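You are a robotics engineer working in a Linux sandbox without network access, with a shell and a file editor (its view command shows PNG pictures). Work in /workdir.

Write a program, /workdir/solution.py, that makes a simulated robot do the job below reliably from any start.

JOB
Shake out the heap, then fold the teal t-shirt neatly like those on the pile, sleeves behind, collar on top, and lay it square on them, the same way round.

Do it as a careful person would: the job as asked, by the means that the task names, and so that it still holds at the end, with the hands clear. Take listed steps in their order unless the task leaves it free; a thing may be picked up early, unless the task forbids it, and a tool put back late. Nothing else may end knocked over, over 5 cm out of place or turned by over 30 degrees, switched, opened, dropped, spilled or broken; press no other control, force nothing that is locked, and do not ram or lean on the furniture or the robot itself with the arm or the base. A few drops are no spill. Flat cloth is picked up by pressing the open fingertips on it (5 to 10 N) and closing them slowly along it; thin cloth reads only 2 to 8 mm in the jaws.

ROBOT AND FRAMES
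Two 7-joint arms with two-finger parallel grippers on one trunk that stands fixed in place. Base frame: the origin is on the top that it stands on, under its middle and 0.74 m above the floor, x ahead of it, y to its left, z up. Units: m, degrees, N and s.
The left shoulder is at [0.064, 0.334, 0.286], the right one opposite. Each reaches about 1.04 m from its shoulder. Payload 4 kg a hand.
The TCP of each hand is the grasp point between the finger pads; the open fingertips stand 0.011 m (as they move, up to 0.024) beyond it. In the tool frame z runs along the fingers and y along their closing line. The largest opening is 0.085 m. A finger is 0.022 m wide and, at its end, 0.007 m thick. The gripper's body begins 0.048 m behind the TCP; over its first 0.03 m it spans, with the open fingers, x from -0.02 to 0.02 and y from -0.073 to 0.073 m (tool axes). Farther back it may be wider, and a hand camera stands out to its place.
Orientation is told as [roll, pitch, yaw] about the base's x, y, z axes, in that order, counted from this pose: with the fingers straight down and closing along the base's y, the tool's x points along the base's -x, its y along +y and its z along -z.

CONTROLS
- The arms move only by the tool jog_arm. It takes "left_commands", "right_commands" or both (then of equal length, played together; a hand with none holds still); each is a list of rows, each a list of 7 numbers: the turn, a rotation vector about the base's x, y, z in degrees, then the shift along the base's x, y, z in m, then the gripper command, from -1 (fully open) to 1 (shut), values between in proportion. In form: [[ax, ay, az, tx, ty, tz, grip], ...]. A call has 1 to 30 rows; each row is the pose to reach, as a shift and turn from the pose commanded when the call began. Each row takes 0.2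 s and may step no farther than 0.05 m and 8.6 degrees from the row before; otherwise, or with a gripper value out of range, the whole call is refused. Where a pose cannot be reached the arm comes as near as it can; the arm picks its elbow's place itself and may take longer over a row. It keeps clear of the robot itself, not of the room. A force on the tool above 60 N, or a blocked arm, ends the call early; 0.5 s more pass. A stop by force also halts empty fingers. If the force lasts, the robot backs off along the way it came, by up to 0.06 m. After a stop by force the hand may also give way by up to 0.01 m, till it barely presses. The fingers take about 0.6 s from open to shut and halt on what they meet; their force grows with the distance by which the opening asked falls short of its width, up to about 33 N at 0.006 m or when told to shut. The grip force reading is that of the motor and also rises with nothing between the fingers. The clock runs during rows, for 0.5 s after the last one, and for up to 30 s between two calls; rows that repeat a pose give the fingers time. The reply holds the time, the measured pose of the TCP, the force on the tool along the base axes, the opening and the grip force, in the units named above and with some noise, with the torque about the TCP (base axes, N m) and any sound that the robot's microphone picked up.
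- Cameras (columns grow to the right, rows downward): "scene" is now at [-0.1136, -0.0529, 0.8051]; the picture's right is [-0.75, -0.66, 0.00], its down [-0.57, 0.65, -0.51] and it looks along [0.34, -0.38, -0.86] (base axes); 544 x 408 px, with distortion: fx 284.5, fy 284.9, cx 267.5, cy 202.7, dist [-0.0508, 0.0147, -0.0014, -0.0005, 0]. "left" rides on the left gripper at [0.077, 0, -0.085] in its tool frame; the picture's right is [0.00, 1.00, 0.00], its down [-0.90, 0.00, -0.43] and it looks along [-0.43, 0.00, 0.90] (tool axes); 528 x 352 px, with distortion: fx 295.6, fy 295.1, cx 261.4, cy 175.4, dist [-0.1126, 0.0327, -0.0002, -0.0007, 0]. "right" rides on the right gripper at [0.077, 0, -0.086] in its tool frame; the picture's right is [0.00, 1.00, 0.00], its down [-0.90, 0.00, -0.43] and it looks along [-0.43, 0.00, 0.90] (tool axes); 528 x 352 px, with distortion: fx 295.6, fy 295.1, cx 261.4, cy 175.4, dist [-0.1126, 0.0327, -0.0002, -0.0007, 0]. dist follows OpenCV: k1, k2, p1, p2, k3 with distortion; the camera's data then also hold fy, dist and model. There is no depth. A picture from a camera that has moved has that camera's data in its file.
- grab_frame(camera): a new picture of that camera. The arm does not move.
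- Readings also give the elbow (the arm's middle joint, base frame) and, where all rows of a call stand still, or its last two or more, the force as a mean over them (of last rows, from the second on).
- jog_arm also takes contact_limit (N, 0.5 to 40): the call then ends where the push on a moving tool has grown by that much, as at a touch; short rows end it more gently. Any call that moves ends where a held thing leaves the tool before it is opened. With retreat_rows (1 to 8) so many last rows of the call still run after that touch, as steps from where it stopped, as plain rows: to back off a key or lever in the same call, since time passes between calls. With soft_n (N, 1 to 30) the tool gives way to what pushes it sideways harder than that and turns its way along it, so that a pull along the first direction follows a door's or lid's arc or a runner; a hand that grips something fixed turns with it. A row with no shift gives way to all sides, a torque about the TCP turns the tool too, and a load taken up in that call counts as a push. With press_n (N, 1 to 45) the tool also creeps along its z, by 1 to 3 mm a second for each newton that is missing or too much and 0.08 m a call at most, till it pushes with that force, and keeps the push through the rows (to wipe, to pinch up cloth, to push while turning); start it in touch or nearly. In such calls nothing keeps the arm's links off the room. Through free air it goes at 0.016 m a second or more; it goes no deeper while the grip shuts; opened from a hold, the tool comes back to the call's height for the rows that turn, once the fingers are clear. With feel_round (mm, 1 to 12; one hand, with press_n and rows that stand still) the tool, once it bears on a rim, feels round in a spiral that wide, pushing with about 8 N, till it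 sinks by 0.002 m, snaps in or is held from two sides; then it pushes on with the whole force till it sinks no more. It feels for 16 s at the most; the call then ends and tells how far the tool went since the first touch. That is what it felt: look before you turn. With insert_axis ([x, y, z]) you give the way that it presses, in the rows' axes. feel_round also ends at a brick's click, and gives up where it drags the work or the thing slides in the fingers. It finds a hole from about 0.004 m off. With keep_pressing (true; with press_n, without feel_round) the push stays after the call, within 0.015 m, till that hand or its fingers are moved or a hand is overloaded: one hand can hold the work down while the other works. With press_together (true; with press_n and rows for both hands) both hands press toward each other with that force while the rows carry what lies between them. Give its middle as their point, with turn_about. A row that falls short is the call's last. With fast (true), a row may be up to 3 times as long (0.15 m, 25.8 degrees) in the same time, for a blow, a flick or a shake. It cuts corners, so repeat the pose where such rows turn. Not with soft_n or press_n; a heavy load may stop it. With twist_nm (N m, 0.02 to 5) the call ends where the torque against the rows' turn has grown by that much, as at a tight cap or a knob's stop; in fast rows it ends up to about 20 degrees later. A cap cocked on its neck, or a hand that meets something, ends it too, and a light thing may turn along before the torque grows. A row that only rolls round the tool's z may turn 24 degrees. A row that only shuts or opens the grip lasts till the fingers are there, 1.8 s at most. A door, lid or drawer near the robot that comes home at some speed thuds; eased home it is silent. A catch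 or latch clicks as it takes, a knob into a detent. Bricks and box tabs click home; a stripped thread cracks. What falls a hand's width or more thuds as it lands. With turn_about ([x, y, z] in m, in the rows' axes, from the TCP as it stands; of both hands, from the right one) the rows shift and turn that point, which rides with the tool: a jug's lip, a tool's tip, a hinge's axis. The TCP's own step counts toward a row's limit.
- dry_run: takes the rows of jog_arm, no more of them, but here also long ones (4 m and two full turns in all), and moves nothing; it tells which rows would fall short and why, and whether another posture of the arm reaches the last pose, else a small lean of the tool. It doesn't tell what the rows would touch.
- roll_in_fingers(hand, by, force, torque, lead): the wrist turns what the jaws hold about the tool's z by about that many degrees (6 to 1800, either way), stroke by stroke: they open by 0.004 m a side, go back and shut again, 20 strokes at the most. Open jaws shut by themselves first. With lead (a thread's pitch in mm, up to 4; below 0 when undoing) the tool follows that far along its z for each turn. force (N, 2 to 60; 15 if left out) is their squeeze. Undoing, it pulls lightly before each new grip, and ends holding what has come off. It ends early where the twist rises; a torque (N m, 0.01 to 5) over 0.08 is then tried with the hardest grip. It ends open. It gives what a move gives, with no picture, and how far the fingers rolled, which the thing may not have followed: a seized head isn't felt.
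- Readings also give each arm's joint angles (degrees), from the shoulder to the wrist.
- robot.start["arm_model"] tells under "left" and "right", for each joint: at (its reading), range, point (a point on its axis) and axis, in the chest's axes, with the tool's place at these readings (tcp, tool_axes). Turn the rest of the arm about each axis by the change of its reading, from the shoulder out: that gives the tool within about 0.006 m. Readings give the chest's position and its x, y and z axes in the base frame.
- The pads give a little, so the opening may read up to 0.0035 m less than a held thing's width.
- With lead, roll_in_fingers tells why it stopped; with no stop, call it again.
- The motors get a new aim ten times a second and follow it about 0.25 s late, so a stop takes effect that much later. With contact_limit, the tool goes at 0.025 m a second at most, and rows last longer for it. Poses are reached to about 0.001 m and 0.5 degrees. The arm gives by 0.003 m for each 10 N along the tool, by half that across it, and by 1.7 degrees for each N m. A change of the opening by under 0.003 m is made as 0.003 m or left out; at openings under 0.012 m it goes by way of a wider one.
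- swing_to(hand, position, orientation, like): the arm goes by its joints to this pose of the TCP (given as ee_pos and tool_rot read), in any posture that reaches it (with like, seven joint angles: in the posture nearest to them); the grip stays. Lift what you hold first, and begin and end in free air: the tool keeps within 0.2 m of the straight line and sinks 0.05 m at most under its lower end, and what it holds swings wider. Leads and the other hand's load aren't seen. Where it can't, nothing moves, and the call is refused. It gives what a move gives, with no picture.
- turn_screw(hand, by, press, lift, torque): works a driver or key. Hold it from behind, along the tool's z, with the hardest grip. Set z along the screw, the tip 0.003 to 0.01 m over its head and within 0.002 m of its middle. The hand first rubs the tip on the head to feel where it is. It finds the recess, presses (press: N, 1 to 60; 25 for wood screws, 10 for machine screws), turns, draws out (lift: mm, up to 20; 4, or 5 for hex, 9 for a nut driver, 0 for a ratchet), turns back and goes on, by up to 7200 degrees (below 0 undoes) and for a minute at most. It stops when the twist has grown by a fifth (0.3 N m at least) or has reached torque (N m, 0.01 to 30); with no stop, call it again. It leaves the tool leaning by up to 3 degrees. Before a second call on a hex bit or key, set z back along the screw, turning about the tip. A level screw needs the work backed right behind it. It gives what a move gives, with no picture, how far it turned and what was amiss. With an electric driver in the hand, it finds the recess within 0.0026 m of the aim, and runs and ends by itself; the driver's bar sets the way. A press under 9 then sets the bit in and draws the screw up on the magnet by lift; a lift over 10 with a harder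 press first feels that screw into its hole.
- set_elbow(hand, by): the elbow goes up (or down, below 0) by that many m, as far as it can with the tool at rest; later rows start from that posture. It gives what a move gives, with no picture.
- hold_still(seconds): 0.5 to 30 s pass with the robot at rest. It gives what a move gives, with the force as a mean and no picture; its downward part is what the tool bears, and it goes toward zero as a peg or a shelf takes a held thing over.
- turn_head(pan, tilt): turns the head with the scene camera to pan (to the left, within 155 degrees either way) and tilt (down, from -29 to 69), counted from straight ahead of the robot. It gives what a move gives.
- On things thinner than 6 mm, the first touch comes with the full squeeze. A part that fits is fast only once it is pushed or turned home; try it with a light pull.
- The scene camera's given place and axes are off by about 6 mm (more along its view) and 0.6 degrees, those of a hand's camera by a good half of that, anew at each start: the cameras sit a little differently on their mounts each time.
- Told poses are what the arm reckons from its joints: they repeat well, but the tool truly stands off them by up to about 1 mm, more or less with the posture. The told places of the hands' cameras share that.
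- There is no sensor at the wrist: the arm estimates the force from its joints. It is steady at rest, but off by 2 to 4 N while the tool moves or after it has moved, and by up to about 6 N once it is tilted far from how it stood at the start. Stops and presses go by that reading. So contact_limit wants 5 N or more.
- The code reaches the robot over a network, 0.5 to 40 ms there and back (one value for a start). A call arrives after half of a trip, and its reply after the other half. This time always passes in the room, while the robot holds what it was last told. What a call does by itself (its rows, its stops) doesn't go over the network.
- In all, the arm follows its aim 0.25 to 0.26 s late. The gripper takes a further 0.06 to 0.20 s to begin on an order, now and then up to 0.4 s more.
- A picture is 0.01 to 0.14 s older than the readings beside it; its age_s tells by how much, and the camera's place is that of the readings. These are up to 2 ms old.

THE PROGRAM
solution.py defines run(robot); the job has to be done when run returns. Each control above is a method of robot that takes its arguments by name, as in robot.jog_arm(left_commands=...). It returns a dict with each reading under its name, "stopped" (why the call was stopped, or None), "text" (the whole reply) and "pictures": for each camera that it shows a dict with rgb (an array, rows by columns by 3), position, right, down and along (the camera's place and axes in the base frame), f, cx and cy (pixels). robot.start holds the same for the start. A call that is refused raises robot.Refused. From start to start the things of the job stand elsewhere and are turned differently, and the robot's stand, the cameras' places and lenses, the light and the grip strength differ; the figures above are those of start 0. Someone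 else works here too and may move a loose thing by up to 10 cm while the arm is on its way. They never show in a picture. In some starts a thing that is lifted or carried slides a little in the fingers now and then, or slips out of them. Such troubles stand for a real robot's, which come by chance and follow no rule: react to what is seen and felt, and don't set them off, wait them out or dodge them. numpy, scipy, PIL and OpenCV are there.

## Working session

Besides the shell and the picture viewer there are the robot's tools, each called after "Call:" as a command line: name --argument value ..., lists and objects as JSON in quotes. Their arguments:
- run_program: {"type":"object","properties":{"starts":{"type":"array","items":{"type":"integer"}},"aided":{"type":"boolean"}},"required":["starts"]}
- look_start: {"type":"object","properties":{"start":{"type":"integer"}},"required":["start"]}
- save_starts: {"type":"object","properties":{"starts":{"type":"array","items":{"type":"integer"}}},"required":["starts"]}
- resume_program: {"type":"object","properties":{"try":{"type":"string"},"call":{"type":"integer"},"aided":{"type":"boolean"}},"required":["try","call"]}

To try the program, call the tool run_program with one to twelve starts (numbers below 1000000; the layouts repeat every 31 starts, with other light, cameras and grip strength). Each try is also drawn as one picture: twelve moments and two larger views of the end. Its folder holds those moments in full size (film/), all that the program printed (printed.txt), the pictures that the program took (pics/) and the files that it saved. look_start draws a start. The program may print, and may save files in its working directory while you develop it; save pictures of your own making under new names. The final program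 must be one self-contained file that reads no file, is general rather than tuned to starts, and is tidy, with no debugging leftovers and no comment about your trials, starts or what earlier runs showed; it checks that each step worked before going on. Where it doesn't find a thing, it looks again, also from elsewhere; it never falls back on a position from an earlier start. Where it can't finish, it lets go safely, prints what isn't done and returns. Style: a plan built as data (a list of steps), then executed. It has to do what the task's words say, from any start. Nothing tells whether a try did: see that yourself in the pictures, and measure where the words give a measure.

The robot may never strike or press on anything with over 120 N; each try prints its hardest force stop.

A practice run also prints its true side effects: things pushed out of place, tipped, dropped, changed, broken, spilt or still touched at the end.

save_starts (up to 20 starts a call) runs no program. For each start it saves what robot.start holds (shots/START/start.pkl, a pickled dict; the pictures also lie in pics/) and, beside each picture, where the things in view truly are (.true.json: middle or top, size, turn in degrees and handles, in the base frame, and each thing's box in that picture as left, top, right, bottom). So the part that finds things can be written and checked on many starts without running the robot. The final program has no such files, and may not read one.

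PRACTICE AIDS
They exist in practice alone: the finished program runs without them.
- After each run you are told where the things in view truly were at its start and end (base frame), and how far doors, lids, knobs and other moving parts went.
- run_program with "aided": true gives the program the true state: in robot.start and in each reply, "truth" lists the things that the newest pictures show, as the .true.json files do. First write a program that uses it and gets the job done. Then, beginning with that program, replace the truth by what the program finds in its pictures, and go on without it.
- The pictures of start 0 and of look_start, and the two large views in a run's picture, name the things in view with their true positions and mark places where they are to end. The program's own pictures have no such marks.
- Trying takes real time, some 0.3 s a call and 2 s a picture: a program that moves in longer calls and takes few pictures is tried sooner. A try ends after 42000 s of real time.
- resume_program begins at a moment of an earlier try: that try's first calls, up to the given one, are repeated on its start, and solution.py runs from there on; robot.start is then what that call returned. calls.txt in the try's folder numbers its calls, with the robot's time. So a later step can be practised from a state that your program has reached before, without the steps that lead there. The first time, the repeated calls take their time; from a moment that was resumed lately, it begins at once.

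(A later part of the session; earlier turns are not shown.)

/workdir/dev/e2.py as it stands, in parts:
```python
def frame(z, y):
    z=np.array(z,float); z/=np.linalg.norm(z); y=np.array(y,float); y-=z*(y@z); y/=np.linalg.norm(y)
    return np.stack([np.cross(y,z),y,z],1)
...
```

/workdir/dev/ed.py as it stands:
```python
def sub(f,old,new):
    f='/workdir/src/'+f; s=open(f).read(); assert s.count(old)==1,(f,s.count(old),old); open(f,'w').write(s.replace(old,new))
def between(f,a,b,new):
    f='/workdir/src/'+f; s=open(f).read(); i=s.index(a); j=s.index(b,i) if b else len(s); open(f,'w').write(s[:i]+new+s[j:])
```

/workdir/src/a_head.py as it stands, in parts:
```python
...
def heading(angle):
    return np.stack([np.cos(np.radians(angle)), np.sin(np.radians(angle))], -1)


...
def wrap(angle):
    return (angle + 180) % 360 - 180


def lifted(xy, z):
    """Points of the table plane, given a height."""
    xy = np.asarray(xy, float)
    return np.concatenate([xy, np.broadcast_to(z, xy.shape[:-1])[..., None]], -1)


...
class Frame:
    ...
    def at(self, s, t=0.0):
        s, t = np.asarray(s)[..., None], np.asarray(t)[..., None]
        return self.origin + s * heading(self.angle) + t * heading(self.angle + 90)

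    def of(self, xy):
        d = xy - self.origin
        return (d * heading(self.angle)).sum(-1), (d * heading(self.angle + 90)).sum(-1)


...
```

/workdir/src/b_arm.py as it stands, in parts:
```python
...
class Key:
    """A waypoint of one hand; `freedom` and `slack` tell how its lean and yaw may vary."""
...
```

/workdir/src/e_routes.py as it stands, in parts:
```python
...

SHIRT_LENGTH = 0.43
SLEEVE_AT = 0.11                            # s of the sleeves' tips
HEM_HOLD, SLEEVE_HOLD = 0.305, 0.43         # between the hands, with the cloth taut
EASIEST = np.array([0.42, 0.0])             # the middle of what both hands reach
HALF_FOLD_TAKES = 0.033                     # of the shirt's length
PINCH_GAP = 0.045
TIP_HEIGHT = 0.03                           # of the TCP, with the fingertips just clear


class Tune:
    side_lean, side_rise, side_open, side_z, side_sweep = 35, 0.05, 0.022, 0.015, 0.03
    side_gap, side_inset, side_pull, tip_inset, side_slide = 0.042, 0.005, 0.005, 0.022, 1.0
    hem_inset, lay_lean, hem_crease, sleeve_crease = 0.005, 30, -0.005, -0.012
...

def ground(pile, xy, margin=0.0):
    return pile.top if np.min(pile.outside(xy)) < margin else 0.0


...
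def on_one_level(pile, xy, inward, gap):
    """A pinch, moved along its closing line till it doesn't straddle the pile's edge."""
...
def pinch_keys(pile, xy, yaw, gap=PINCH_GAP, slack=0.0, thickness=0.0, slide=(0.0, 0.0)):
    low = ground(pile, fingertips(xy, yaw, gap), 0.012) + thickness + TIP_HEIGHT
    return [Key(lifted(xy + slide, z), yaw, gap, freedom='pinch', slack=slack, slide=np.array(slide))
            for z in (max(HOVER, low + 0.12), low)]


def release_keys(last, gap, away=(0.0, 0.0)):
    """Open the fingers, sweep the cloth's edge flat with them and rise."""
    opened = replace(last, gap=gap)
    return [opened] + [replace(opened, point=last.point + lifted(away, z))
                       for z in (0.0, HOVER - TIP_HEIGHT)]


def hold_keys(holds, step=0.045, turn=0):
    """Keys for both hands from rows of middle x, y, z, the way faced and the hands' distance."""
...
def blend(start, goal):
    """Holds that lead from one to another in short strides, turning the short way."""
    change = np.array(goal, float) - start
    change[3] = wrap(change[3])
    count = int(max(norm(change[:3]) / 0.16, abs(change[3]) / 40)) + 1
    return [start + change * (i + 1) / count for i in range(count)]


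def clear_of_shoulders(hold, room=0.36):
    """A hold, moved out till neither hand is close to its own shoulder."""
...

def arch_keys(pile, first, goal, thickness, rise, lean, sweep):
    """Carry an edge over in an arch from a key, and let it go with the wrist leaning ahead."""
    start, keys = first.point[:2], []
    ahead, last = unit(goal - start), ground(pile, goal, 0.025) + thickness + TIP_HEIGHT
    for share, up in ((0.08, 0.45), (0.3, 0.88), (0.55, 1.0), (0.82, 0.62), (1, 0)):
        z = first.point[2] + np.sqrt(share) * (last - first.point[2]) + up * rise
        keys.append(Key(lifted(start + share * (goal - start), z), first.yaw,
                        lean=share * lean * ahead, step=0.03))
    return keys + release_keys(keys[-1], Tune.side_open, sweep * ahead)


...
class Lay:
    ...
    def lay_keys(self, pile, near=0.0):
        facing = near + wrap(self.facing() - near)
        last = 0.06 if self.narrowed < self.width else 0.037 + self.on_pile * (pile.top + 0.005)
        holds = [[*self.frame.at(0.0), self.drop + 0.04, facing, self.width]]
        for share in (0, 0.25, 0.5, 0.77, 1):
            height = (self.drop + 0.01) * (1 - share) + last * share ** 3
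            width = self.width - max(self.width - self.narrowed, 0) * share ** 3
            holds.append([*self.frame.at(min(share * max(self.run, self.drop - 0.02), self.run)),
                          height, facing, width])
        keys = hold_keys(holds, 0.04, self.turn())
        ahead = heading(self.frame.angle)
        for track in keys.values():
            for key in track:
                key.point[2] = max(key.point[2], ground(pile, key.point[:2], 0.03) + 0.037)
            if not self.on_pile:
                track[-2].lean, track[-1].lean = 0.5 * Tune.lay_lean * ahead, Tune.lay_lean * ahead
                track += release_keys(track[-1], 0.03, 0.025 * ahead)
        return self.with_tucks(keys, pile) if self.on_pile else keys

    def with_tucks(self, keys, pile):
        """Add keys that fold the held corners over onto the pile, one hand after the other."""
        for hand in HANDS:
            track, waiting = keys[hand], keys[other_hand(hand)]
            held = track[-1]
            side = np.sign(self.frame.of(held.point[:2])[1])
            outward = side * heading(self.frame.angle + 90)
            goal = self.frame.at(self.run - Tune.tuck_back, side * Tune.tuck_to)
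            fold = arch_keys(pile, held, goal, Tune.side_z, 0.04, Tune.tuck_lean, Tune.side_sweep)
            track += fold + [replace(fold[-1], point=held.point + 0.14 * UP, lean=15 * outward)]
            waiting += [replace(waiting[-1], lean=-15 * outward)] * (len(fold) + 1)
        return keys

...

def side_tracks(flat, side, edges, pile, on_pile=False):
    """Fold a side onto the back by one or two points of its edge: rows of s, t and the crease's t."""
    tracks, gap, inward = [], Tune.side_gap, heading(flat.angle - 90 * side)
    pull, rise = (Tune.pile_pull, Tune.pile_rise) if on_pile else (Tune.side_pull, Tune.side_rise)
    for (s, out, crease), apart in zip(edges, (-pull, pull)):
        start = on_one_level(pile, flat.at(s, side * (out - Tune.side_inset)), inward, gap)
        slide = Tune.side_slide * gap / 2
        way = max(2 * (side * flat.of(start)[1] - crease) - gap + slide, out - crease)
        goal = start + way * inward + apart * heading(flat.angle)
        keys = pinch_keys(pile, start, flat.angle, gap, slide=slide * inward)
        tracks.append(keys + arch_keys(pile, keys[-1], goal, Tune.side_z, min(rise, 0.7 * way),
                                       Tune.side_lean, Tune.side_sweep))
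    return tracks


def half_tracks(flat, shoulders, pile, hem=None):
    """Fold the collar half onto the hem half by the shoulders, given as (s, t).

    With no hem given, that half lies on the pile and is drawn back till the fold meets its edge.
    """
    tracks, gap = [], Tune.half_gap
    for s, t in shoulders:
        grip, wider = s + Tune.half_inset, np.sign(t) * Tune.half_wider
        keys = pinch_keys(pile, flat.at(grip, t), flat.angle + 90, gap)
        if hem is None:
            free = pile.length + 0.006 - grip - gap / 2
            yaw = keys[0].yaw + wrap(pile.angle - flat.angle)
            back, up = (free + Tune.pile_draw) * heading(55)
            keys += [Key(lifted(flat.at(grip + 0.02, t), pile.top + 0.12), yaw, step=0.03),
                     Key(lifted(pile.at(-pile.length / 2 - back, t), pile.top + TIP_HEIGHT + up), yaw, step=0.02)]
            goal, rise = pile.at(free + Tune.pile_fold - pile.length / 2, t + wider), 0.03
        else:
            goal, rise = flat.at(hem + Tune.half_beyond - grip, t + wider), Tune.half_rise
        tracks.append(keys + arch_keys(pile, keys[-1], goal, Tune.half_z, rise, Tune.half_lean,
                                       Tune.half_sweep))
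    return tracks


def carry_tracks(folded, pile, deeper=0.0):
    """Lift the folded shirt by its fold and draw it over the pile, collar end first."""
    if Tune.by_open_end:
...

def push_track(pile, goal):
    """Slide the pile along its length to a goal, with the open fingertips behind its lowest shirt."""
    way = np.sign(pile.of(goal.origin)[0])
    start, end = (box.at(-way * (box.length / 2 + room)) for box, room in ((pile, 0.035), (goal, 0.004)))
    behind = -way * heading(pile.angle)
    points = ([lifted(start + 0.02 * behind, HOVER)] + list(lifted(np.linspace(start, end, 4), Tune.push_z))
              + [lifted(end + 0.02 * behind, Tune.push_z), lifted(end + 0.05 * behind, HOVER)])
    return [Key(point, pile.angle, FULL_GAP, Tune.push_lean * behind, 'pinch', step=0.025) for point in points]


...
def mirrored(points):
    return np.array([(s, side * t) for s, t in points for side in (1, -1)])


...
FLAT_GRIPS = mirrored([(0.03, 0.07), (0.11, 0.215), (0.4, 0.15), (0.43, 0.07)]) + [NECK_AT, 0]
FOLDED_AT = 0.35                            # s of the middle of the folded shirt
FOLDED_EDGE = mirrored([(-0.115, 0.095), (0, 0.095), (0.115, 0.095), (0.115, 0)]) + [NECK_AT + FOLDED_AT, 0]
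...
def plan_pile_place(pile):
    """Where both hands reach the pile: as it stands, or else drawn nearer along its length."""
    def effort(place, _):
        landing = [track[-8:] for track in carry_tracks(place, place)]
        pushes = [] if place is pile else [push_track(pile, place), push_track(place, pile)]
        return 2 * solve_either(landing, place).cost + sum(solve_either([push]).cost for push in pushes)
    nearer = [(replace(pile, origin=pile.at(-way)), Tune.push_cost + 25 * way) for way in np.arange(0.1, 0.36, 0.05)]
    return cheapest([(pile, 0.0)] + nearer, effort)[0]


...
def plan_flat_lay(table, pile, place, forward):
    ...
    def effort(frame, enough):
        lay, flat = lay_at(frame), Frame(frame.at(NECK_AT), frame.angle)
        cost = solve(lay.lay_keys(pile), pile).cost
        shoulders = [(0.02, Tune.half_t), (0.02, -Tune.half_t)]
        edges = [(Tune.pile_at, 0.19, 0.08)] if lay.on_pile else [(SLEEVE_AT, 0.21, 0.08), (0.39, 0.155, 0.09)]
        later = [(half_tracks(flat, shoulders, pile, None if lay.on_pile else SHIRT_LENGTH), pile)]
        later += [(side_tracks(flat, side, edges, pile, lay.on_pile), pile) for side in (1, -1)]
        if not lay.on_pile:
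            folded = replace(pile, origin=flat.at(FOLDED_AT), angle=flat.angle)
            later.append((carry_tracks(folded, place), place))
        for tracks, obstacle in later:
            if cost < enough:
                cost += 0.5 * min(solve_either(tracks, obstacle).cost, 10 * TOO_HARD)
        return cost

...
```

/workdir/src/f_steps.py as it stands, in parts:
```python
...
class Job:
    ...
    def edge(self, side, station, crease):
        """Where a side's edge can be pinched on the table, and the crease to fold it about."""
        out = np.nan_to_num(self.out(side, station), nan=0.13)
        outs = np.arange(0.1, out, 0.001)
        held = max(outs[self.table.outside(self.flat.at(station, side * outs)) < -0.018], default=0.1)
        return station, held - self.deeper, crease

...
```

```bash
cd /workdir; cat src/z_dev.py src/t_mock.py src/build.sh src/v11.py src/t_state.py
```

```text
# ================================================================ DEV
import time, traceback
_LOG=open('log.txt','w',buffering=1); _T0=time.time(); _JOB=[None]; _N=[0]; _STEP=['']; _CALLS=[0]; _RESUME=[None]
def _r(x):
    if isinstance(x,np.ndarray): return np.round(x,3).tolist()
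    if isinstance(x,(float,np.floating)): return round(float(x),3)
    return x
def log(*a):
    t=_JOB[0].rig.state['time_s'] if _JOB[0] else 0
    print('%6.1f %5.0f'%(t,time.time()-_T0),*[_r(x) for x in a],file=_LOG)
def _hands(rig):
    return ' '.join('%s w%.4f g%.0f z%.3f F%s'%(h[0],rig.state[h+'_width'],rig.state[h+'_gripper_force'],rig.state[h+'_ee_pos'][2],rig.state[h+'_contact_force']) for h in HANDS)
_call=Rig.call
def _call2(self,name,**a):
    try: out=_call(self,name,**a)
    except Trouble as e: log('   REFUSED',name,a.get('hand'),_r(np.array(a.get('position',0))),str(e)[:260]); raise
    _CALLS[0]+=1
    if out.get('stopped'): log('   STOP',name,out['stopped'][:120])
    for l in out.get('text','').split('\n'):
        if name!='set_elbow' and 'out of reach' in l or 'sound' in l or 'heard' in l or 'short' in l: log('   NOTE',l[:200])
    if name=='set_elbow' or name=='swing_to' and self.elbow_drift(a['hand'])>0.03: log('  ',name,a['hand'],self.elbow_drift(a['hand']),self.state[a['hand']+'_joint angles'])
    if name=='jog_arm':
        for h in HANDS:
            e=norm(Arm(h,self.pose(h)).elbow-self.state[h+'_elbow'])
            if e>0.13 and h+'_commands' in a: log('   elbow off',h,e,'twist',round(float(Arm(h,self.pose(h)).twist)),self.state[h+'_joint angles'])
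    if name=='grab_frame' and self.state.get(a['camera']+'_ee_pos',[0,0,1])[2]>0.22:
        for t in out.get('truth') or []:
            if t['name']=='teal t-shirt': log('   truth own',t['own_corners'],'neck',t['neck'],'top',t['top_z'],'open',t['lies_open'],*(['corners',t['corners']] if _STEP[0] in ('size','check','return') else []))
    return out
Rig.call=_call2
def _after(cls,name,f):
    g=getattr(cls,name)
    def w(self,*a,**k):
        out=g(self,*a,**k); f(self,out,*a,**k); return out
    setattr(cls,name,w)
_after(Rig,'work_fingers',lambda s,o,h,g,**k:len(g)>1 and log('   regrip',_hands(s)))
_after(Rig,'pinch',lambda s,o,*a,**k:log('   pinched',_hands(s)))
_after(Job,'stretch',lambda s,o,*a:log('   taut',o[4],_hands(s.rig)))
_after(Job,'measure_pile',lambda s,o,*a:log('   pile',s.pile.origin,s.pile.angle,s.pile.length,s.pile.width,s.pile.top))
_fb=fit_box
def fit_box(*a):
    f=_fb(*a); log('   box',f.origin,f.angle,f.length,f.width,'sticks',f.outside(a[0]).max()); return f
_after(Job,'front_is_up',lambda s,o,*a:log('   front up',o))
_after(Rig,'feel_height',lambda s,o,*a:log('   felt',o))
_app=Rig.approach
def _app2(self,route):
    log('   route %.1f'%route.cost,*['%s at %s yaw %.0f lean %.0f/%.0f'%(h[0],_r(p[1,:2]),p[1,3],norm(p[1,4:]),norm(p[:,4:]).max()) for h,p in route.poses.items()])
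    if _JOB[0] is not None and getattr(_JOB[0],'_view',None) is not None:
        v,name=_JOB[0]._view; im=cv2.imread(name)
        if im is not None:
            for h,p in route.poses.items():
                def px(xy): return tuple(int(round((v.ticks[-1]-c)/v.cell)) for c in v.frame.of(xy)[::-1])
                d=0.022*heading(p[1,3]+90); cv2.line(im,px(p[1,:2]-d),px(p[1,:2]+d),(0,0,255) if h=='left' else (255,0,255),1)
                cv2.circle(im,px(p[1,:2]),2,(0,0,255),-1)
            cv2.imwrite(name,im)
    return _app(self,route)
Rig.approach=_app2
def _saved(job,out,*a,**k):
    v=out[0]; _N[0]+=1; name='v%02d_%s.png'%(_N[0],_STEP[0].replace(' ',''))
    im=v.rgb[...,::-1].astype(np.uint8).copy(); im[~v.clear]//=2
    if job.pile is not None: im[(np.abs(job.pile.outside(v.xy))<0.001)&(np.indices(im.shape[:2]).sum(0)%6<2)]=(0,255,255)
    cv2.imwrite(name,im[::-1,::-1]); job._view=(v,name); log('   look',name,out[1],'eye',v.picture.position)
_after(Job,'look',_saved)
def _widths(job,*a,**k):
    s,t=job.flat.of(job.outline)
    log('   outline s',s.min(),s.max(),' '.join('%.2f:%.0f/%.0f'%(st,-1000*job.out(-1,st),1000*job.out(1,st)) for st in (0.03,0.06,0.12,0.18,0.24,0.3,0.36,0.4)))
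_after(Job,'fold_side',_widths); _after(Job,'centre',_widths); _after(Job,'trim',_widths)
_after(Job,'shift_under',lambda s,o,*a:log('   shift',a[0],o))
import pickle,dataclasses
def _pack(x):
    if dataclasses.is_dataclass(x): return ('DC',type(x).__name__,{k:_pack(v) for k,v in vars(x).items()})
    if isinstance(x,TopView): return ('TV',{k:v for k,v in x.picture.data.items()},x.picture.clear>0,_pack(x.frame),x.height,-x.ticks[0],x.cell)
    if isinstance(x,dict): return {k:_pack(v) for k,v in x.items()}
    if isinstance(x,list): return [_pack(v) for v in x]
    return x
def _unpack(x):
    if isinstance(x,tuple) and x and isinstance(x[0],str) and x[0]=='DC':
        c=globals()[x[1]]; names={f.name for f in dataclasses.fields(c)}; return c(**{k:_unpack(v) for k,v in x[2].items() if k in names})
    if isinstance(x,tuple) and x and isinstance(x[0],str) and x[0]=='TV':
        p=Picture(x[1],BODY_BALLS[:1,:3],[0],False); p.clear=x[2].astype(np.float32); return TopView(p,_unpack(x[3]),x[4],x[5],x[6])
    if isinstance(x,dict): return {k:_unpack(v) for k,v in x.items()}
    if isinstance(x,list): return [_unpack(v) for v in x]
    return x
def _dump(job,name):
    pickle.dump(_pack({k:v for k,v in vars(job).items() if k not in ('rig','_view')}),open(name,'wb'))
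def resume(run,call,step,**over):
    def load(job):
        vars(job).update(_unpack(pickle.load(open('/workdir/runs/%s/state_%03d.pkl'%(run,call),'rb')))); vars(job).update(over); _CALLS[0]=call
    _RESUME[0]=(load,step)
def _trace(rig,tag):
    out=rig.robot.grab_frame(camera='scene'); _CALLS[0]+=1; _N[0]+=1
    cv2.imwrite('s%02d_%s.png'%(_N[0],tag),np.array(out['pictures']['scene']['rgb'])[...,::-1])
    t=[t for t in out.get('truth') or [] if t['name']=='teal t-shirt']
    log('   trace',tag,*[(h[0],_r(rig.pose(h)[:3]),_r(rig.pose(h)[3:].round())) for h in HANDS],*[(k,t[0][k]) for k in ('centre','neck','corners') if t])
class _Over(Exception): pass
_CAP=[1e9]; _END=[None,False]
for _s in PLAN:
    def _mk(st):
        def act(job,*a):
            _JOB[0]=job
            if _RESUME[0]:
                if _RESUME[0][1]!=st.name: return None
                _RESUME[0][0](job); _RESUME[0]=None
            if job.rig.state['time_s']>_CAP[0] and st.name not in ('check','return','clear'): raise _Over()
            if _END[0]==st.name and _END[1]: raise _Over()
            if st.name=='check': _END[1]=True
            _STEP[0]=st.name; log('STEP',st.name,'after call',_CALLS[0]); _dump(job,'state_%03d.pkl'%_CALLS[0])
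            try: return getattr(job,name)(*a)
            except Trouble as e: log('TROUBLE',e,'->',e.then,_hands(job.rig)); raise
            except Exception: log(traceback.format_exc()); raise
        name=st.action.__name__; return act
    _s.action=_mk(_s)
_IDS=@IDS@
def which(robot):
    t=[t for t in robot.start.get('truth') or [] if 'folded' in t['name']]
    if not t: return -1
    return min(_IDS,key=lambda s:np.abs(np.array(_IDS[s])-t[0]['centre'][:2]).sum())
_run=run
def run(robot):
    if 'variant' in globals(): variant(which(robot))
    try: _run(robot)
    except _Over: log('TIME CAP')
    log('END')
def _aim(job,*a,**k):
    log('   lays',{k:(_r(v.frame.origin),_r(v.frame.angle),v.forward,v.on_pile,_r(v.cost)) for k,v in dict(job.flat_lays,shaken=job.shaken_lay).items() if v},'place',job.place.origin)
_after(Job,'find',_aim)
def _close(job,*a,**k):
    rig,pile=job.rig,job.pile
    if not hasattr(rig.robot,'dry_run'): return
    opts=[(float(Arm(h,p).strain(pile))+abs(w)/60+abs(l-30)/10,h,p) for h in HANDS for w in (0,30,-30,60,-60) for l in (30,15,0)
          for p in [np.r_[pile.at(0.09)+(0.05+l/300)*heading(pile.angle+w),0.15+(30-l)/500,pile.angle+w,l*heading(pile.angle+w)]]]
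    c,h,p=min(opts,key=lambda o:o[0])
    if rig.travel({h:p,other_hand(h):rig.rests(other_hand(h))[2]}):
        cv2.imwrite('close%02d.png'%_N[0],rig.picture(h).rgb[...,::-1].astype(np.uint8))
        q=p.copy(); q[2]+=0.1; rig.swing(h,q)
_cs=Job.check_stack; _FORCE=[0]
def _cs2(job):
    job.result=None
    try: _cs(job)
    finally:
        log('   RESULT',job.result)
        if _CLOSE[0]: _close(job)
    if _FORCE[0]: _FORCE[0]-=1; raise Trouble('forced','shake')
Job.check_stack=_cs2; _CLOSE=[True]
"""python3 t_mock.py starts... : runs ../solution.py (dev build) on a kinematic mock"""
import sys,os,time,pickle,glob,json; sys.path.insert(0,'/workdir/dev')
from common import truth,load,loadpic
import numpy as np, cv2
SRC=open('/workdir/solution.py').read()
TAB=pickle.load(open('/workdir/dev/tables.pkl','rb'))
HEAP=np.array([(0.13,0),(0.11,0.05),(0.085,0.055),(0.06,0.08),(0.02,0.065),(-0.04,0.06),(-0.08,0.045),(-0.07,0.015),(-0.12,0.005),(-0.095,-0.075),(-0.075,-0.07),(-0.05,-0.087),(0.03,-0.095),(0.08,-0.075)])
def half(p): return np.array(list(p)+[(s,-t) for s,t in p[::-1]])
FLAT=half([(0.008,0),(0,0.055),(0.02,0.095),(0.06,0.16),(0.11,0.22),(0.18,0.2),(0.19,0.16),(0.415,0.16)])
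SHAKEN=half([(0.03,0),(0.03,0.16),(0.22,0.165),(0.27,0.21),(0.33,0.21),(0.28,0.08),(0.24,0)])
DOTS=[((0.0,0),(230,225,50)),((0.02,-0.034),(40,170,90)),((0.06,-0.034),(45,125,220)),((0.08,0),(140,80,200)),((0.06,0.034),(200,60,65)),((0.02,0.034),(240,130,70))]
def terms(G,a,pile):
    g=type('g',(),G)
    body=g.gap_between(a.balls[...,:-1,:],g.ARM_RADII[:-1],g.BODY_BALLS[:,:3],g.BODY_BALLS[:,3])
    own=(g.norm(a.balls[...,:7,:]-a.shoulder)-g.ARM_RADII[:7]-0.07).min(-1)
    low=(a.balls[...,2:6,2]-g.ARM_RADII[2:6]).min(-1)
    return 'span %.2f bend %.0f twist %.0f rad %.2f body %.3f own %.3f low %.3f'%(a.span,a.bend,a.twist,a.radius,body,own,low)
def mock(s):
    os.makedirs(f'/tmp/mock/{s}',exist_ok=True); os.chdir(f'/tmp/mock/{s}')
    for f in glob.glob('*.png'): os.remove(f)
    G={}; exec(SRC,G); g=type('g',(),G); Frame,R=G['Frame'],G['Rotation']
    tr=truth(s); p=[t for t in tr if 'folded' in t['name'] and t['centre'][2]>0.02][0]
    pile=G['Box'](np.array(p['centre'][:2]),p['yaw']+90,0.222,0.184,0.04)
    oc=np.array([t for t in tr if t['name']=='teal t-shirt'][0]['own_corners'])[:,:2]
    W=dict(frame=Frame(oc[2:].mean(0),G['bearing'](oc[3]-oc[2])),poly=HEAP,dots=None,taut=0.41)
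    class Refused(Exception): pass
    class Rob:
        def __init__(self):
            self.start=dict(load(s),truth=tr); self.st={k:v for k,v in self.start.items() if k not in ('pictures','truth')}; self.t=0; self.cpu=time.process_time()
        def axes(self,h): return R.from_euler('xyz',self.st[h+'_tool_rot'],degrees=True).as_matrix()*[-1,1,-1]
        def put(self,h,pos,ax):
            st=self.st; st[h+'_ee_pos']=list(map(float,pos)); st[h+'_tool_rot']=R.from_matrix(ax*[-1,1,-1]).as_euler('xyz',degrees=True).tolist()
            lean=np.degrees(np.arccos(np.clip(-ax[2,2],-1,1)))*G['unit'](-ax[:2,2]); pose=np.r_[pos-G['tcp_shift'](ax),0,lean]
            x,y,_=ax[:,0]@G['tool_axes'](pose); pose[3]=-np.degrees(np.arctan2(y,x)); a=G['Arm'](h,pose)
            st[h+'_elbow']=a.elbow.tolist(); st[h+'_joint angles']=[0,10,0,90,0,80,float(a.twist)*(-1 if h=='left' else 1)]
            return a
        def out(self,dt,stopped=None,**k):
            self.t+=dt+time.process_time()-self.cpu; self.st['time_s']=self.t; o=dict(self.st,stopped=stopped,text='',**k); self.cpu=time.process_time(); return o
        def swing_to(self,hand,position,orientation,like):
            a=self.put(hand,position,R.from_euler('xyz',orientation,degrees=True).as_matrix()*[-1,1,-1]); return self.out(5)
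        def set_elbow(self,**k): return self.out(2)
        def turn_head(self,**k): return self.out(1)
        def hold_still(self,seconds): return self.out(seconds)
        def jog_arm(self,fast=False,press_n=None,contact_limit=None,**k):
            c={h[:-9]:np.array(v) for h,v in k.items() if h.endswith('_commands')}; n=len(next(iter(c.values()))); m=3 if fast else 1; stopped=None
            base={h:(np.array(self.st[h+'_ee_pos']),self.axes(h)) for h in c}
            for h,rows in c.items():
                if len(rows)!=n or n>30: raise Refused('count')
                r=np.vstack([np.zeros(7),rows]); q=R.from_rotvec(r[:,:3],degrees=True)
                if np.linalg.norm(np.diff(r[:,3:6],axis=0),axis=1).max()>0.05*m or np.degrees((q[1:]*q[:-1].inv()).magnitude()).max()>8.6*m: raise Refused('step too far')
            worst=0
            for i in range(n):
                A={h:self.put(h,base[h][0]+c[h][i,3:6],R.from_rotvec(c[h][i,:3],degrees=True).as_matrix()@base[h][1]) if h in c else self.put(h,np.array(self.st[h+'_ee_pos']),self.axes(h)) for h in ('left','right')}
                v=[float(A[h].strain(None if G['_STEP'][0] in ('fetch','return') else pile)) for h in A]+[float(A['left'].crowding(A['right'].balls))]
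                if max(v)>worst: worst=max(v); why=np.round(v,1).tolist(),i,n,G['_STEP'][0],terms(G,A['left' if v[0]>v[1] else 'right'],pile)
                if contact_limit and len(c)==1 and self.st[list(c)[0]+'_ee_pos'][2]<0.067: h=list(c)[0]; self.st[h+'_ee_pos'][2]=0.066; stopped='force'; break
                if contact_limit and len(c)==2 and np.linalg.norm(np.subtract(self.st['left_ee_pos'],self.st['right_ee_pos']))>W['taut']-0.035: stopped='force'; break
            if worst>4: G['log']('   MOCK strain l,r,crowd',why)
            for h in c:
                gap=(1-c[h][-1,6])*0.0425; self.st[h+'_width']=max(gap,0.006); self.st[h+'_gripper_force']=30 if gap<1e-4 else 0
            return self.out(0.2*n+0.5+(2 if press_n or contact_limit else 0),stopped)
        def grab_frame(self,camera):
            if camera=='scene': return self.out(0,pictures=self.start['pictures'])
            t=time.process_time()
            d=dict(self.start['pictures'][camera]); ax=self.axes(camera); ca=ax@G['HAND_CAMERA_AXES']; ca/=np.linalg.norm(ca,axis=0)
            d.update(position=np.array(self.st[camera+'_ee_pos'])+ax@G['HAND_CAMERA'],right=ca[:,0],down=ca[:,1],along=ca[:,2])
            im=np.zeros_like(d['rgb']); im[:]=(190,155,105); d['rgb']=im; P=G['Picture'](d,np.zeros((0,3)),[],False)
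            def poly(xy,z,col):
                xy=np.vstack([np.linspace(a,b,12) for a,b in zip(xy,np.roll(xy,-1,0))]); px=P.pixels(G['lifted'](xy,z)); px=px[px[:,0]>-9000]
                if len(px)>2: cv2.fillPoly(im,[np.round(px*16).astype(np.int32)],col,cv2.LINE_AA,4)
            def dots(f,z):
                for (a,b),col in DOTS: poly(G['ring'](f.at(a,b),0.018),z,col)
            poly(pile.at(*(np.array([(1,1),(1,-1),(-1,-1),(-1,1)])*[0.111,0.092]).T),0.03,(65,170,170)); dots(Frame(pile.at(-0.015),pile.angle+180),0.04)
            xy=W['frame'].at(*W['poly'].T); z=W.get('z',0.008)
            poly(xy,z,(65,170,170))
            if W['dots']: dots(W['dots'],z)
            self.cpu+=time.process_time()-t
            return self.out(0,pictures={camera:d})
    Rob.Refused=Refused
    J=G['Job']; sal=J.shake_and_lay
    def sal2(self,lay,*a,**k):
        W['taut']=lay.width+0.01; o=sal(self,lay,*a,**k); W.update(frame=lay.frame if lay.run<0.35 else Frame(lay.frame.at(0.035),lay.frame.angle),poly=SHAKEN if lay.run<0.35 else FLAT,dots=None,z=0.008)
        if lay.run<0.35 and ((self.rig_first_left_is_3)!=lay.forward): W['dots']=Frame(lay.frame.at(0.2),lay.frame.angle+180)
        return o
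    J.shake_and_lay=sal2
    pin=G['Rig'].pinch
    def pin2(self,route,*a,**k):
        job=G['_JOB'][0]; step=G['_STEP'][0]
        if os.environ.get('KEYS')==step:
            for h,ps in route.poses.items():
                for q in ps: a_=G['Arm'](h,q); G['log']('   MOCK key',h[0],np.round(q[:3],2).tolist(),np.round(q[3:]).tolist(),round(float(a_.strain(pile)),1),terms(G,a_,pile))
        if step=='shake': job.rig_first_left_is_3=bool(np.linalg.norm(route.poses['left'][1,:2]-oc[3])<0.06)
        if 'side' in step:
            k_=1 if 'left' in step else -1; q=W['poly'].copy(); q[:,1]=k_*np.minimum(k_*q[:,1],0.092); W['poly']=q
        if step=='half':
            f=Frame(pile.at(-0.34),pile.angle) if job.on_pile else W['frame']; W.update(frame=Frame(f.at(0.34),f.angle),poly=np.array([(1,1),(1,-1),(-1,-1),(-1,1)])*[0.112,0.092],dots=Frame(f.at(0.325),f.angle+180),z=0.06 if job.on_pile else 0.02)
        if step=='stack': W.update(frame=pile,dots=Frame(pile.at(-0.015),pile.angle+180),z=0.06)
        return pin(self,route,*a,**k)
    G['Rig'].pinch=pin2
    pp=J.push_pile
    def pp2(self,goal):
        pp(self,goal); pile.origin=self.pile.origin
        if G['_STEP'][0]=='return': W.update(dots=Frame(pile.at(-0.015),pile.angle+180))
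    J.push_pile=pp2
    ron=J.route_on
    def ron2(self,keys):
        r=ron(self,keys)
        if os.environ.get('KEYS')=='on':
            for h,ps in r.poses.items():
                for q in ps: a_=G['Arm'](h,q); G['log']('   MOCK key',h[0],np.round(q[:3],2).tolist(),np.round(q[3:]).tolist(),round(float(a_.strain(pile)),1),terms(G,a_,pile))
        return r
    J.route_on=ron2
    try: G['run'](Rob())
    except Exception as e:
        import traceback; G['log']('CRASH',traceback.format_exc())
    return s
if __name__=='__main__':
    from multiprocessing import Pool
    cv2.setNumThreads(1)
    L=[int(a) for a in sys.argv[1:]] or list(range(31))
    for s in Pool(2).imap(mock,L):
        lines=open(f'/tmp/mock/{s}/log.txt').read().split('\n')
        print(s,'t',lines[-2].split()[0] if lines[-2].split() else '','routes',' '.join(l.split()[3] for l in lines if ' route ' in l),*['\n     '+l[15:190] for l in lines if 'TROUBLE' in l or 'MOCK' in l or 'Error' in l])
#!/bin/bash
# build.sh            -> clean solution.py ; build.sh dev [variant.py] -> with logging
cd /workdir/src
cat a_head.py b_arm.py c_robot.py d_vision.py e_routes.py f_steps.py g_plan.py > /tmp/sol.py
if [ "$1" = dev ]; then
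python3 - "$2" <<'P'
import sys
ids=open('/workdir/dev/piles.py').read().split('\n')[0][4:]
open('/tmp/sol.py','a').write(open('z_dev.py').read().replace('@IDS@',ids)+(open(sys.argv[1]).read() if sys.argv[1] else ''))
P
fi
cp /tmp/sol.py ../solution.py; python3 -m py_compile ../solution.py && wc -l ../solution.py; rm -rf ../__pycache__
_N1=dict(sleeve_crease=-0.022,hem_crease=-0.013)
_N2=dict(sleeve_crease=-0.03,hem_crease=-0.005)
_N3=dict(sleeve_crease=-0.03,hem_crease=-0.015)
_DEEP=dict(fold_t=0.05,fold_inset=0.022,fold_gap=0.075,fold_end=0.016)
_O=dict(by_open_end=True,half_beyond=0.02)
_V={5:{},7:_N1,8:_N2,9:_N3,12:dict(_N1,**_DEEP),25:dict(_N2,fold_lean=-15),27:_DEEP,15:_N1,14:_N2,
    13:_O,17:_O,23:_O}
def variant(s):
    d=_V.get(s,{})
    for k,x in d.items(): setattr(Tune,k,x)
    log('variant',s,d)
Tune.neat=0.06; MOST_SETBACKS=3
def _chk(job):
    for i in range(2):
        try: _cs2(job)
        except Trouble as e: log('   check says',e)
        if i==0 and job.result and 0.006<job.result[0]<0.06:
            try: job.square()
            except Trouble as e: log('   square',e); break
        else: break
    raise _Over()
Job.check_stack=_chk
def _stk(job):
    route=solve_either(carry_tracks(job.folded,job.pile,job.deeper),job.pile); job.grasp(route,False)
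    job.rig.follow(route,2,-7); _trace(job.rig,'hang'); job.rig.follow(route,-7)
Job.stack=_stk
"""helpers to load saved job states with the present source"""
import re,os
from t_lib import *
import dataclasses,t_lib
def _unpack(x):
    if isinstance(x,tuple) and x and isinstance(x[0],str) and x[0]=='DC':
        c=getattr(t_lib,x[1]); names={f.name for f in dataclasses.fields(c)}; return c(**{k:_unpack(v) for k,v in x[2].items() if k in names})
    if isinstance(x,tuple) and x and isinstance(x[0],str) and x[0]=='TV':
        p=Picture(x[1],BODY_BALLS[:1,:3],[0],False); p.clear=x[2].astype(np.float32); return TopView(p,_unpack(x[3]),x[4],x[5],x[6])
    if isinstance(x,dict): return {k:_unpack(v) for k,v in x.items()}
    if isinstance(x,list): return [_unpack(v) for v in x]
    return x
def state(run,step,n=0):
    d=glob.glob(f'/workdir/runs/{run}')[0]; T=open(d+'/log.txt').read(); ms=list(re.finditer(r'STEP %s after call (\d+)'%step,T))
    if not ms: return None
    m=ms[n]; job=Job.__new__(Job); vars(job).update(_unpack(pickle.load(open(d+'/state_%03d.pkl'%int(m[1]),'rb'))))
    necks=re.findall(r'neck (\[.*?\])',T[:m.start()]); job.true_neck=np.array(json.loads(necks[-1])) if necks else None
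    return job
def px(v,xy): return tuple(int(round((v.ticks[-1]-c)/v.cell)) for c in v.frame.of(xy)[::-1])
def grid(ims,cols):
    ims=ims+[np.zeros_like(ims[0])]*(-len(ims)%cols); cv2.imwrite('/workdir/pics/v.png',np.vstack([np.hstack(ims[i:i+cols]) for i in range(0,len(ims),cols)]))
```

```bash
cd /workdir/src; cat ../dev/ed.py; PYTHONPATH=../dev python3 - <<'P'
from ed import *
f='e_routes.py'
between(f,"SHIRT_LENGTH = 0.43","def ground(",'''SHIRT_LENGTH = 0.43
HEM_HOLD, SLEEVE_HOLD, COLLAR_HOLD = 0.305, 0.43, 0.128     # between the hands, with the cloth taut
EASIEST = np.array([0.42, 0.0])             # the middle of what both hands reach
PINCH_GAP = 0.045
TIP_HEIGHT = 0.03                           # of the TCP, with the fingertips just clear
SLEEVE_AT, SLEEVE_BY_PILE = 0.11, 0.125     # s at which a sleeve is taken
SHOULDER_OUT = 0.067                        # t at which a shoulder is taken
COLLAR_BEYOND = 0.027                       # how far the collar is carried past the hem
CARRY_OUT, CARRY_LEAN, CARRY_SPLAY = 0.06, 15, 0


''')
sub(f,'''def arch_keys(pile, first, goal, thickness, rise, lean, sweep):''','''def arch_keys(pile, first, goal, rise, lean, thickness=0.015, sweep=0.03):''')
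sub(f,"release_keys(keys[-1], Tune.side_open, sweep * ahead)","release_keys(keys[-1], 0.022, sweep * ahead)")
sub(f,"0.5 * Tune.lay_lean * ahead, Tune.lay_lean * ahead","15 * ahead, 30 * ahead")
sub(f,'''            goal = self.frame.at(self.run - Tune.tuck_back, side * Tune.tuck_to)
            fold = arch_keys(pile, held, goal, Tune.side_z, 0.04, Tune.tuck_lean, Tune.side_sweep)
''','''            fold = arch_keys(pile, held, self.frame.at(self.run - 0.005, side * 0.03), rise=0.04, lean=30)
''')
between(f,"def side_tracks(","def push_track(",'''def side_tracks(flat, side, edges, pile, on_pile=False):
    """Fold a side onto the back by one or two points of its edge: rows of s, t and the crease's t."""
    tracks, gap, inward = [], 0.042, heading(flat.angle - 90 * side)
    pull, rise = (0.02, 0.075) if on_pile else (0.005, 0.05)
    for (s, out, crease), apart in zip(edges, (-pull, pull)):
        start = on_one_level(pile, flat.at(s, side * (out - 0.005)), inward, gap)
        way = max(2 * (side * flat.of(start)[1] - crease) - gap / 2, out - crease)
        goal = start + way * inward + apart * heading(flat.angle)
        keys = pinch_keys(pile, start, flat.angle, gap, slide=gap / 2 * inward)
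        tracks.append(keys + arch_keys(pile, keys[-1], goal, min(rise, 0.7 * way), lean=35))
    return tracks


def half_tracks(flat, shoulders, pile, hem=None):
    """Fold the collar half onto the hem half by the shoulders, given as (s, t).

    With no hem given, that half lies on the pile and is drawn back till the fold meets its edge.
    """
    tracks = []
    for s, t in shoulders:
        grip = s + 0.014
        keys = pinch_keys(pile, flat.at(grip, t), flat.angle + 90)
        if hem is None:
            free = pile.length + 0.006 - grip - PINCH_GAP / 2
            yaw = keys[0].yaw + wrap(pile.angle - flat.angle)
            back, up = (free + 0.042) * heading(55)
            keys += [Key(lifted(flat.at(grip + 0.02, t), pile.top + 0.12), yaw, step=0.03),
                     Key(lifted(pile.at(-pile.length / 2 - back, t), pile.top + TIP_HEIGHT + up), yaw, step=0.02)]
            goal, rise = pile.at(free + 0.007 - pile.length / 2, t), 0.03
        else:
            goal, rise = flat.at(hem + COLLAR_BEYOND - grip, t), 0.09
        tracks.append(keys + arch_keys(pile, keys[-1], goal, rise, lean=0, thickness=0.022, sweep=0.035))
    return tracks


def carry_tracks(folded, pile, deeper=0.0):
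    """Lift the folded shirt by its fold and draw it over the pile, collar end first."""
    out, inset, length = min(CARRY_OUT, folded.width / 2 - 0.018), 0.02 + deeper, folded.length
    grip, top, apart = inset - length / 2, length + pile.top + 0.055, 2 * out + 0.006
    first, last = pile.length / 2 + 0.015, inset + 0.008 - pile.length / 2
    holds = [np.array([*folded.at(grip + share * length), z, folded.angle, apart])
             for share, z in ((0.05, 0.45 * length), (0.3, top))]
    across = blend(holds[-1], [*pile.at(first), top, pile.angle, apart])
    holds += [clear_of_shoulders(hold) for hold in across[:-1]] + across[-1:]
    for s, z in ((first - 0.02, length - 0.01), (0.005, 0.64 * length), (last + 0.03, 0.08), (last, 0.042)):
        holds.append([*pile.at(s), pile.top + z, holds[-1][3], apart])
    tracks, back = [], -heading(pile.angle)
    for track, side in zip(hold_keys(holds, 0.03).values(), (1, -1)):
        keys = pinch_keys(pile, folded.at(grip, side * out), folded.angle + 90, 0.055, thickness=0.012)
        for key, share, splay in zip(track[-5:], (0, 0, 0.4, 0.8, 1), (1, 1, 1, 0.5, 0)):
            key.lean = share * CARRY_LEAN * back + splay * CARRY_SPLAY * side * heading(pile.angle + 90)
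            key.stiff = 0.022
        tracks.append(keys + track + release_keys(track[-1], 0.03, 0.035 * back))
    return tracks


''')
sub(f,"Tune.push_z))\n","0.021))\n")
sub(f,"behind, Tune.push_z)","behind, 0.021)")
sub(f,"Tune.push_lean * behind","25 * behind")
sub(f,"Tune.push_cost + 25 * way","12 + 25 * way")
sub(f,"shoulders = [(0.02, Tune.half_t), (0.02, -Tune.half_t)]","shoulders = mirrored([(0.005, 0.058)])")
sub(f,"[(Tune.pile_at, 0.19, 0.08)]","[(SLEEVE_BY_PILE, 0.19, 0.08)]")
sub(f,"FOLDED_AT = 0.35 ","FOLDED_AT = 0.36 ")
P
grep -n Tune *.py | grep -v '^v'; cat t_lib.py; cat t_plan.py
```

```text
def sub(f,old,new):
    f='/workdir/src/'+f; s=open(f).read(); assert s.count(old)==1,(f,s.count(old),old); open(f,'w').write(s.replace(old,new))
def between(f,a,b,new):
    f='/workdir/src/'+f; s=open(f).read(); i=s.index(a); j=s.index(b,i) if b else len(s); open(f,'w').write(s[:i]+new+s[j:])
e_routes.py:355:            back, aside = (0.018, 0.005 + deeper) if lay.on_pile else (Tune.hem_inset + deeper, 0.022)
f_steps.py:215:        for _ in range(1 if hold[4] > 0.25 else Tune.more_shakes):
f_steps.py:275:        grips = np.array([corner.point + (Tune.tip_inset + self.deeper) * corner.inward for corner in grips])
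f_steps.py:324:            tucked = np.nan_to_num(max(Tune.least_out - self.out(side, Tune.pile_at), 0))
f_steps.py:325:            edges = [self.edge(side, Tune.pile_at, half + Tune.pile_crease - tucked / 2)]
f_steps.py:328:            for s, seen_at, crease, bulge in ((SLEEVE_AT, SLEEVE_AT, Tune.sleeve_crease, 0.008),
f_steps.py:329:                                              (hem - 0.018, hem - 0.038, Tune.hem_crease, 0.001)):
f_steps.py:339:        for _ in range(Tune.trims):
f_steps.py:344:            if out < half + Tune.trim:
f_steps.py:346:            edge = self.edge(side, station, half + Tune.trim_crease)
f_steps.py:355:            out = min(Tune.half_t, np.nan_to_num(self.out(side, 0.05), nan=1) - 0.014)
f_steps.py:367:        if max(abs(self.folded.length - self.pile.length), abs(self.folded.width - self.pile.width)) > Tune.neat:
import sys,time,pickle,glob,json; sys.path.insert(0,'/workdir/dev')
from common import truth,loadpic,load
exec(''.join(open('/workdir/src/'+f).read() for f in ('a_head.py','b_arm.py','c_robot.py','d_vision.py','e_routes.py','f_steps.py','g_plan.py')))
def pic(path):
    return Picture(loadpic(path),BODY_BALLS[:,:3],BODY_BALLS[:,3],'scene' not in path)
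def true_pile(s):
    p=[t for t in truth(s%31) if 'folded' in t['name'] and t['centre'][2]>0.02][0]
    return Box(np.array(p['centre'][:2]),p['yaw']+90,0.229,0.189,0.042)
def draw(v,*masks):
    im=v.rgb[...,::-1].astype(np.uint8).copy()
    for m,c in zip(masks,[(0,0,255),(255,0,0),(0,255,255),(255,0,255),(255,255,255)]):
        im[m&~v.morph(m,cv2.MORPH_ERODE,0.001)]=c
    return np.ascontiguousarray(im[::-1,::-1])
from mont import mont
from t_lib import *
T=pickle.load(open('/workdir/dev/tables.pkl','rb'))
def world(s):
    th,lo,hi=T[s]; f=Frame(np.zeros(2),np.degrees(th))
    return Box(f.at(*((lo+hi)/2)),f.angle,*(hi-lo)),replace(true_pile(s),length=0.222,width=0.186)
def show(l): return '-' if not l else '%s %4.0f %s%s %5.1f'%(l.frame.origin.round(2),wrap(l.frame.angle),'F' if l.forward else 'B','p' if l.on_pile else ' ',l.cost)
def one(s):
    t=time.process_time(); table,pile=world(s); place=plan_pile_place(pile)
    land=lambda p:solve_either([k[-8:] for k in carry_tracks(p,p)],p).cost
    fl={f:plan_flat_lay(table,pile,place,f) for f in (True,False)}; sh=plan_shaken_lay(table,pile,fl)
    push=[] if place is pile else [solve_either([push_track(a,b)]) for a,b in ((pile,place),(place,pile))]
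    return '%2d d %.2f land %3.0f>%3.0f %s | %s | %s | sh %s | %.0fs'%(s,norm(place.origin-pile.origin),land(pile),land(place),[(list(r.keys)[0][0],round(r.cost)) for r in push],show(fl[True]),show(fl[False]),show(sh),time.process_time()-t)
if __name__=='__main__':
    from multiprocessing import Pool
    for l in Pool(2).imap(one,[int(a) for a in sys.argv[1:]] or (5,7,8,9,10,12,13,17,20,22,23,24,25,27,1,2,3,4,6,11,16,18,21,26,0,15,19,28,29,30,14)): print(l,flush=True)
```

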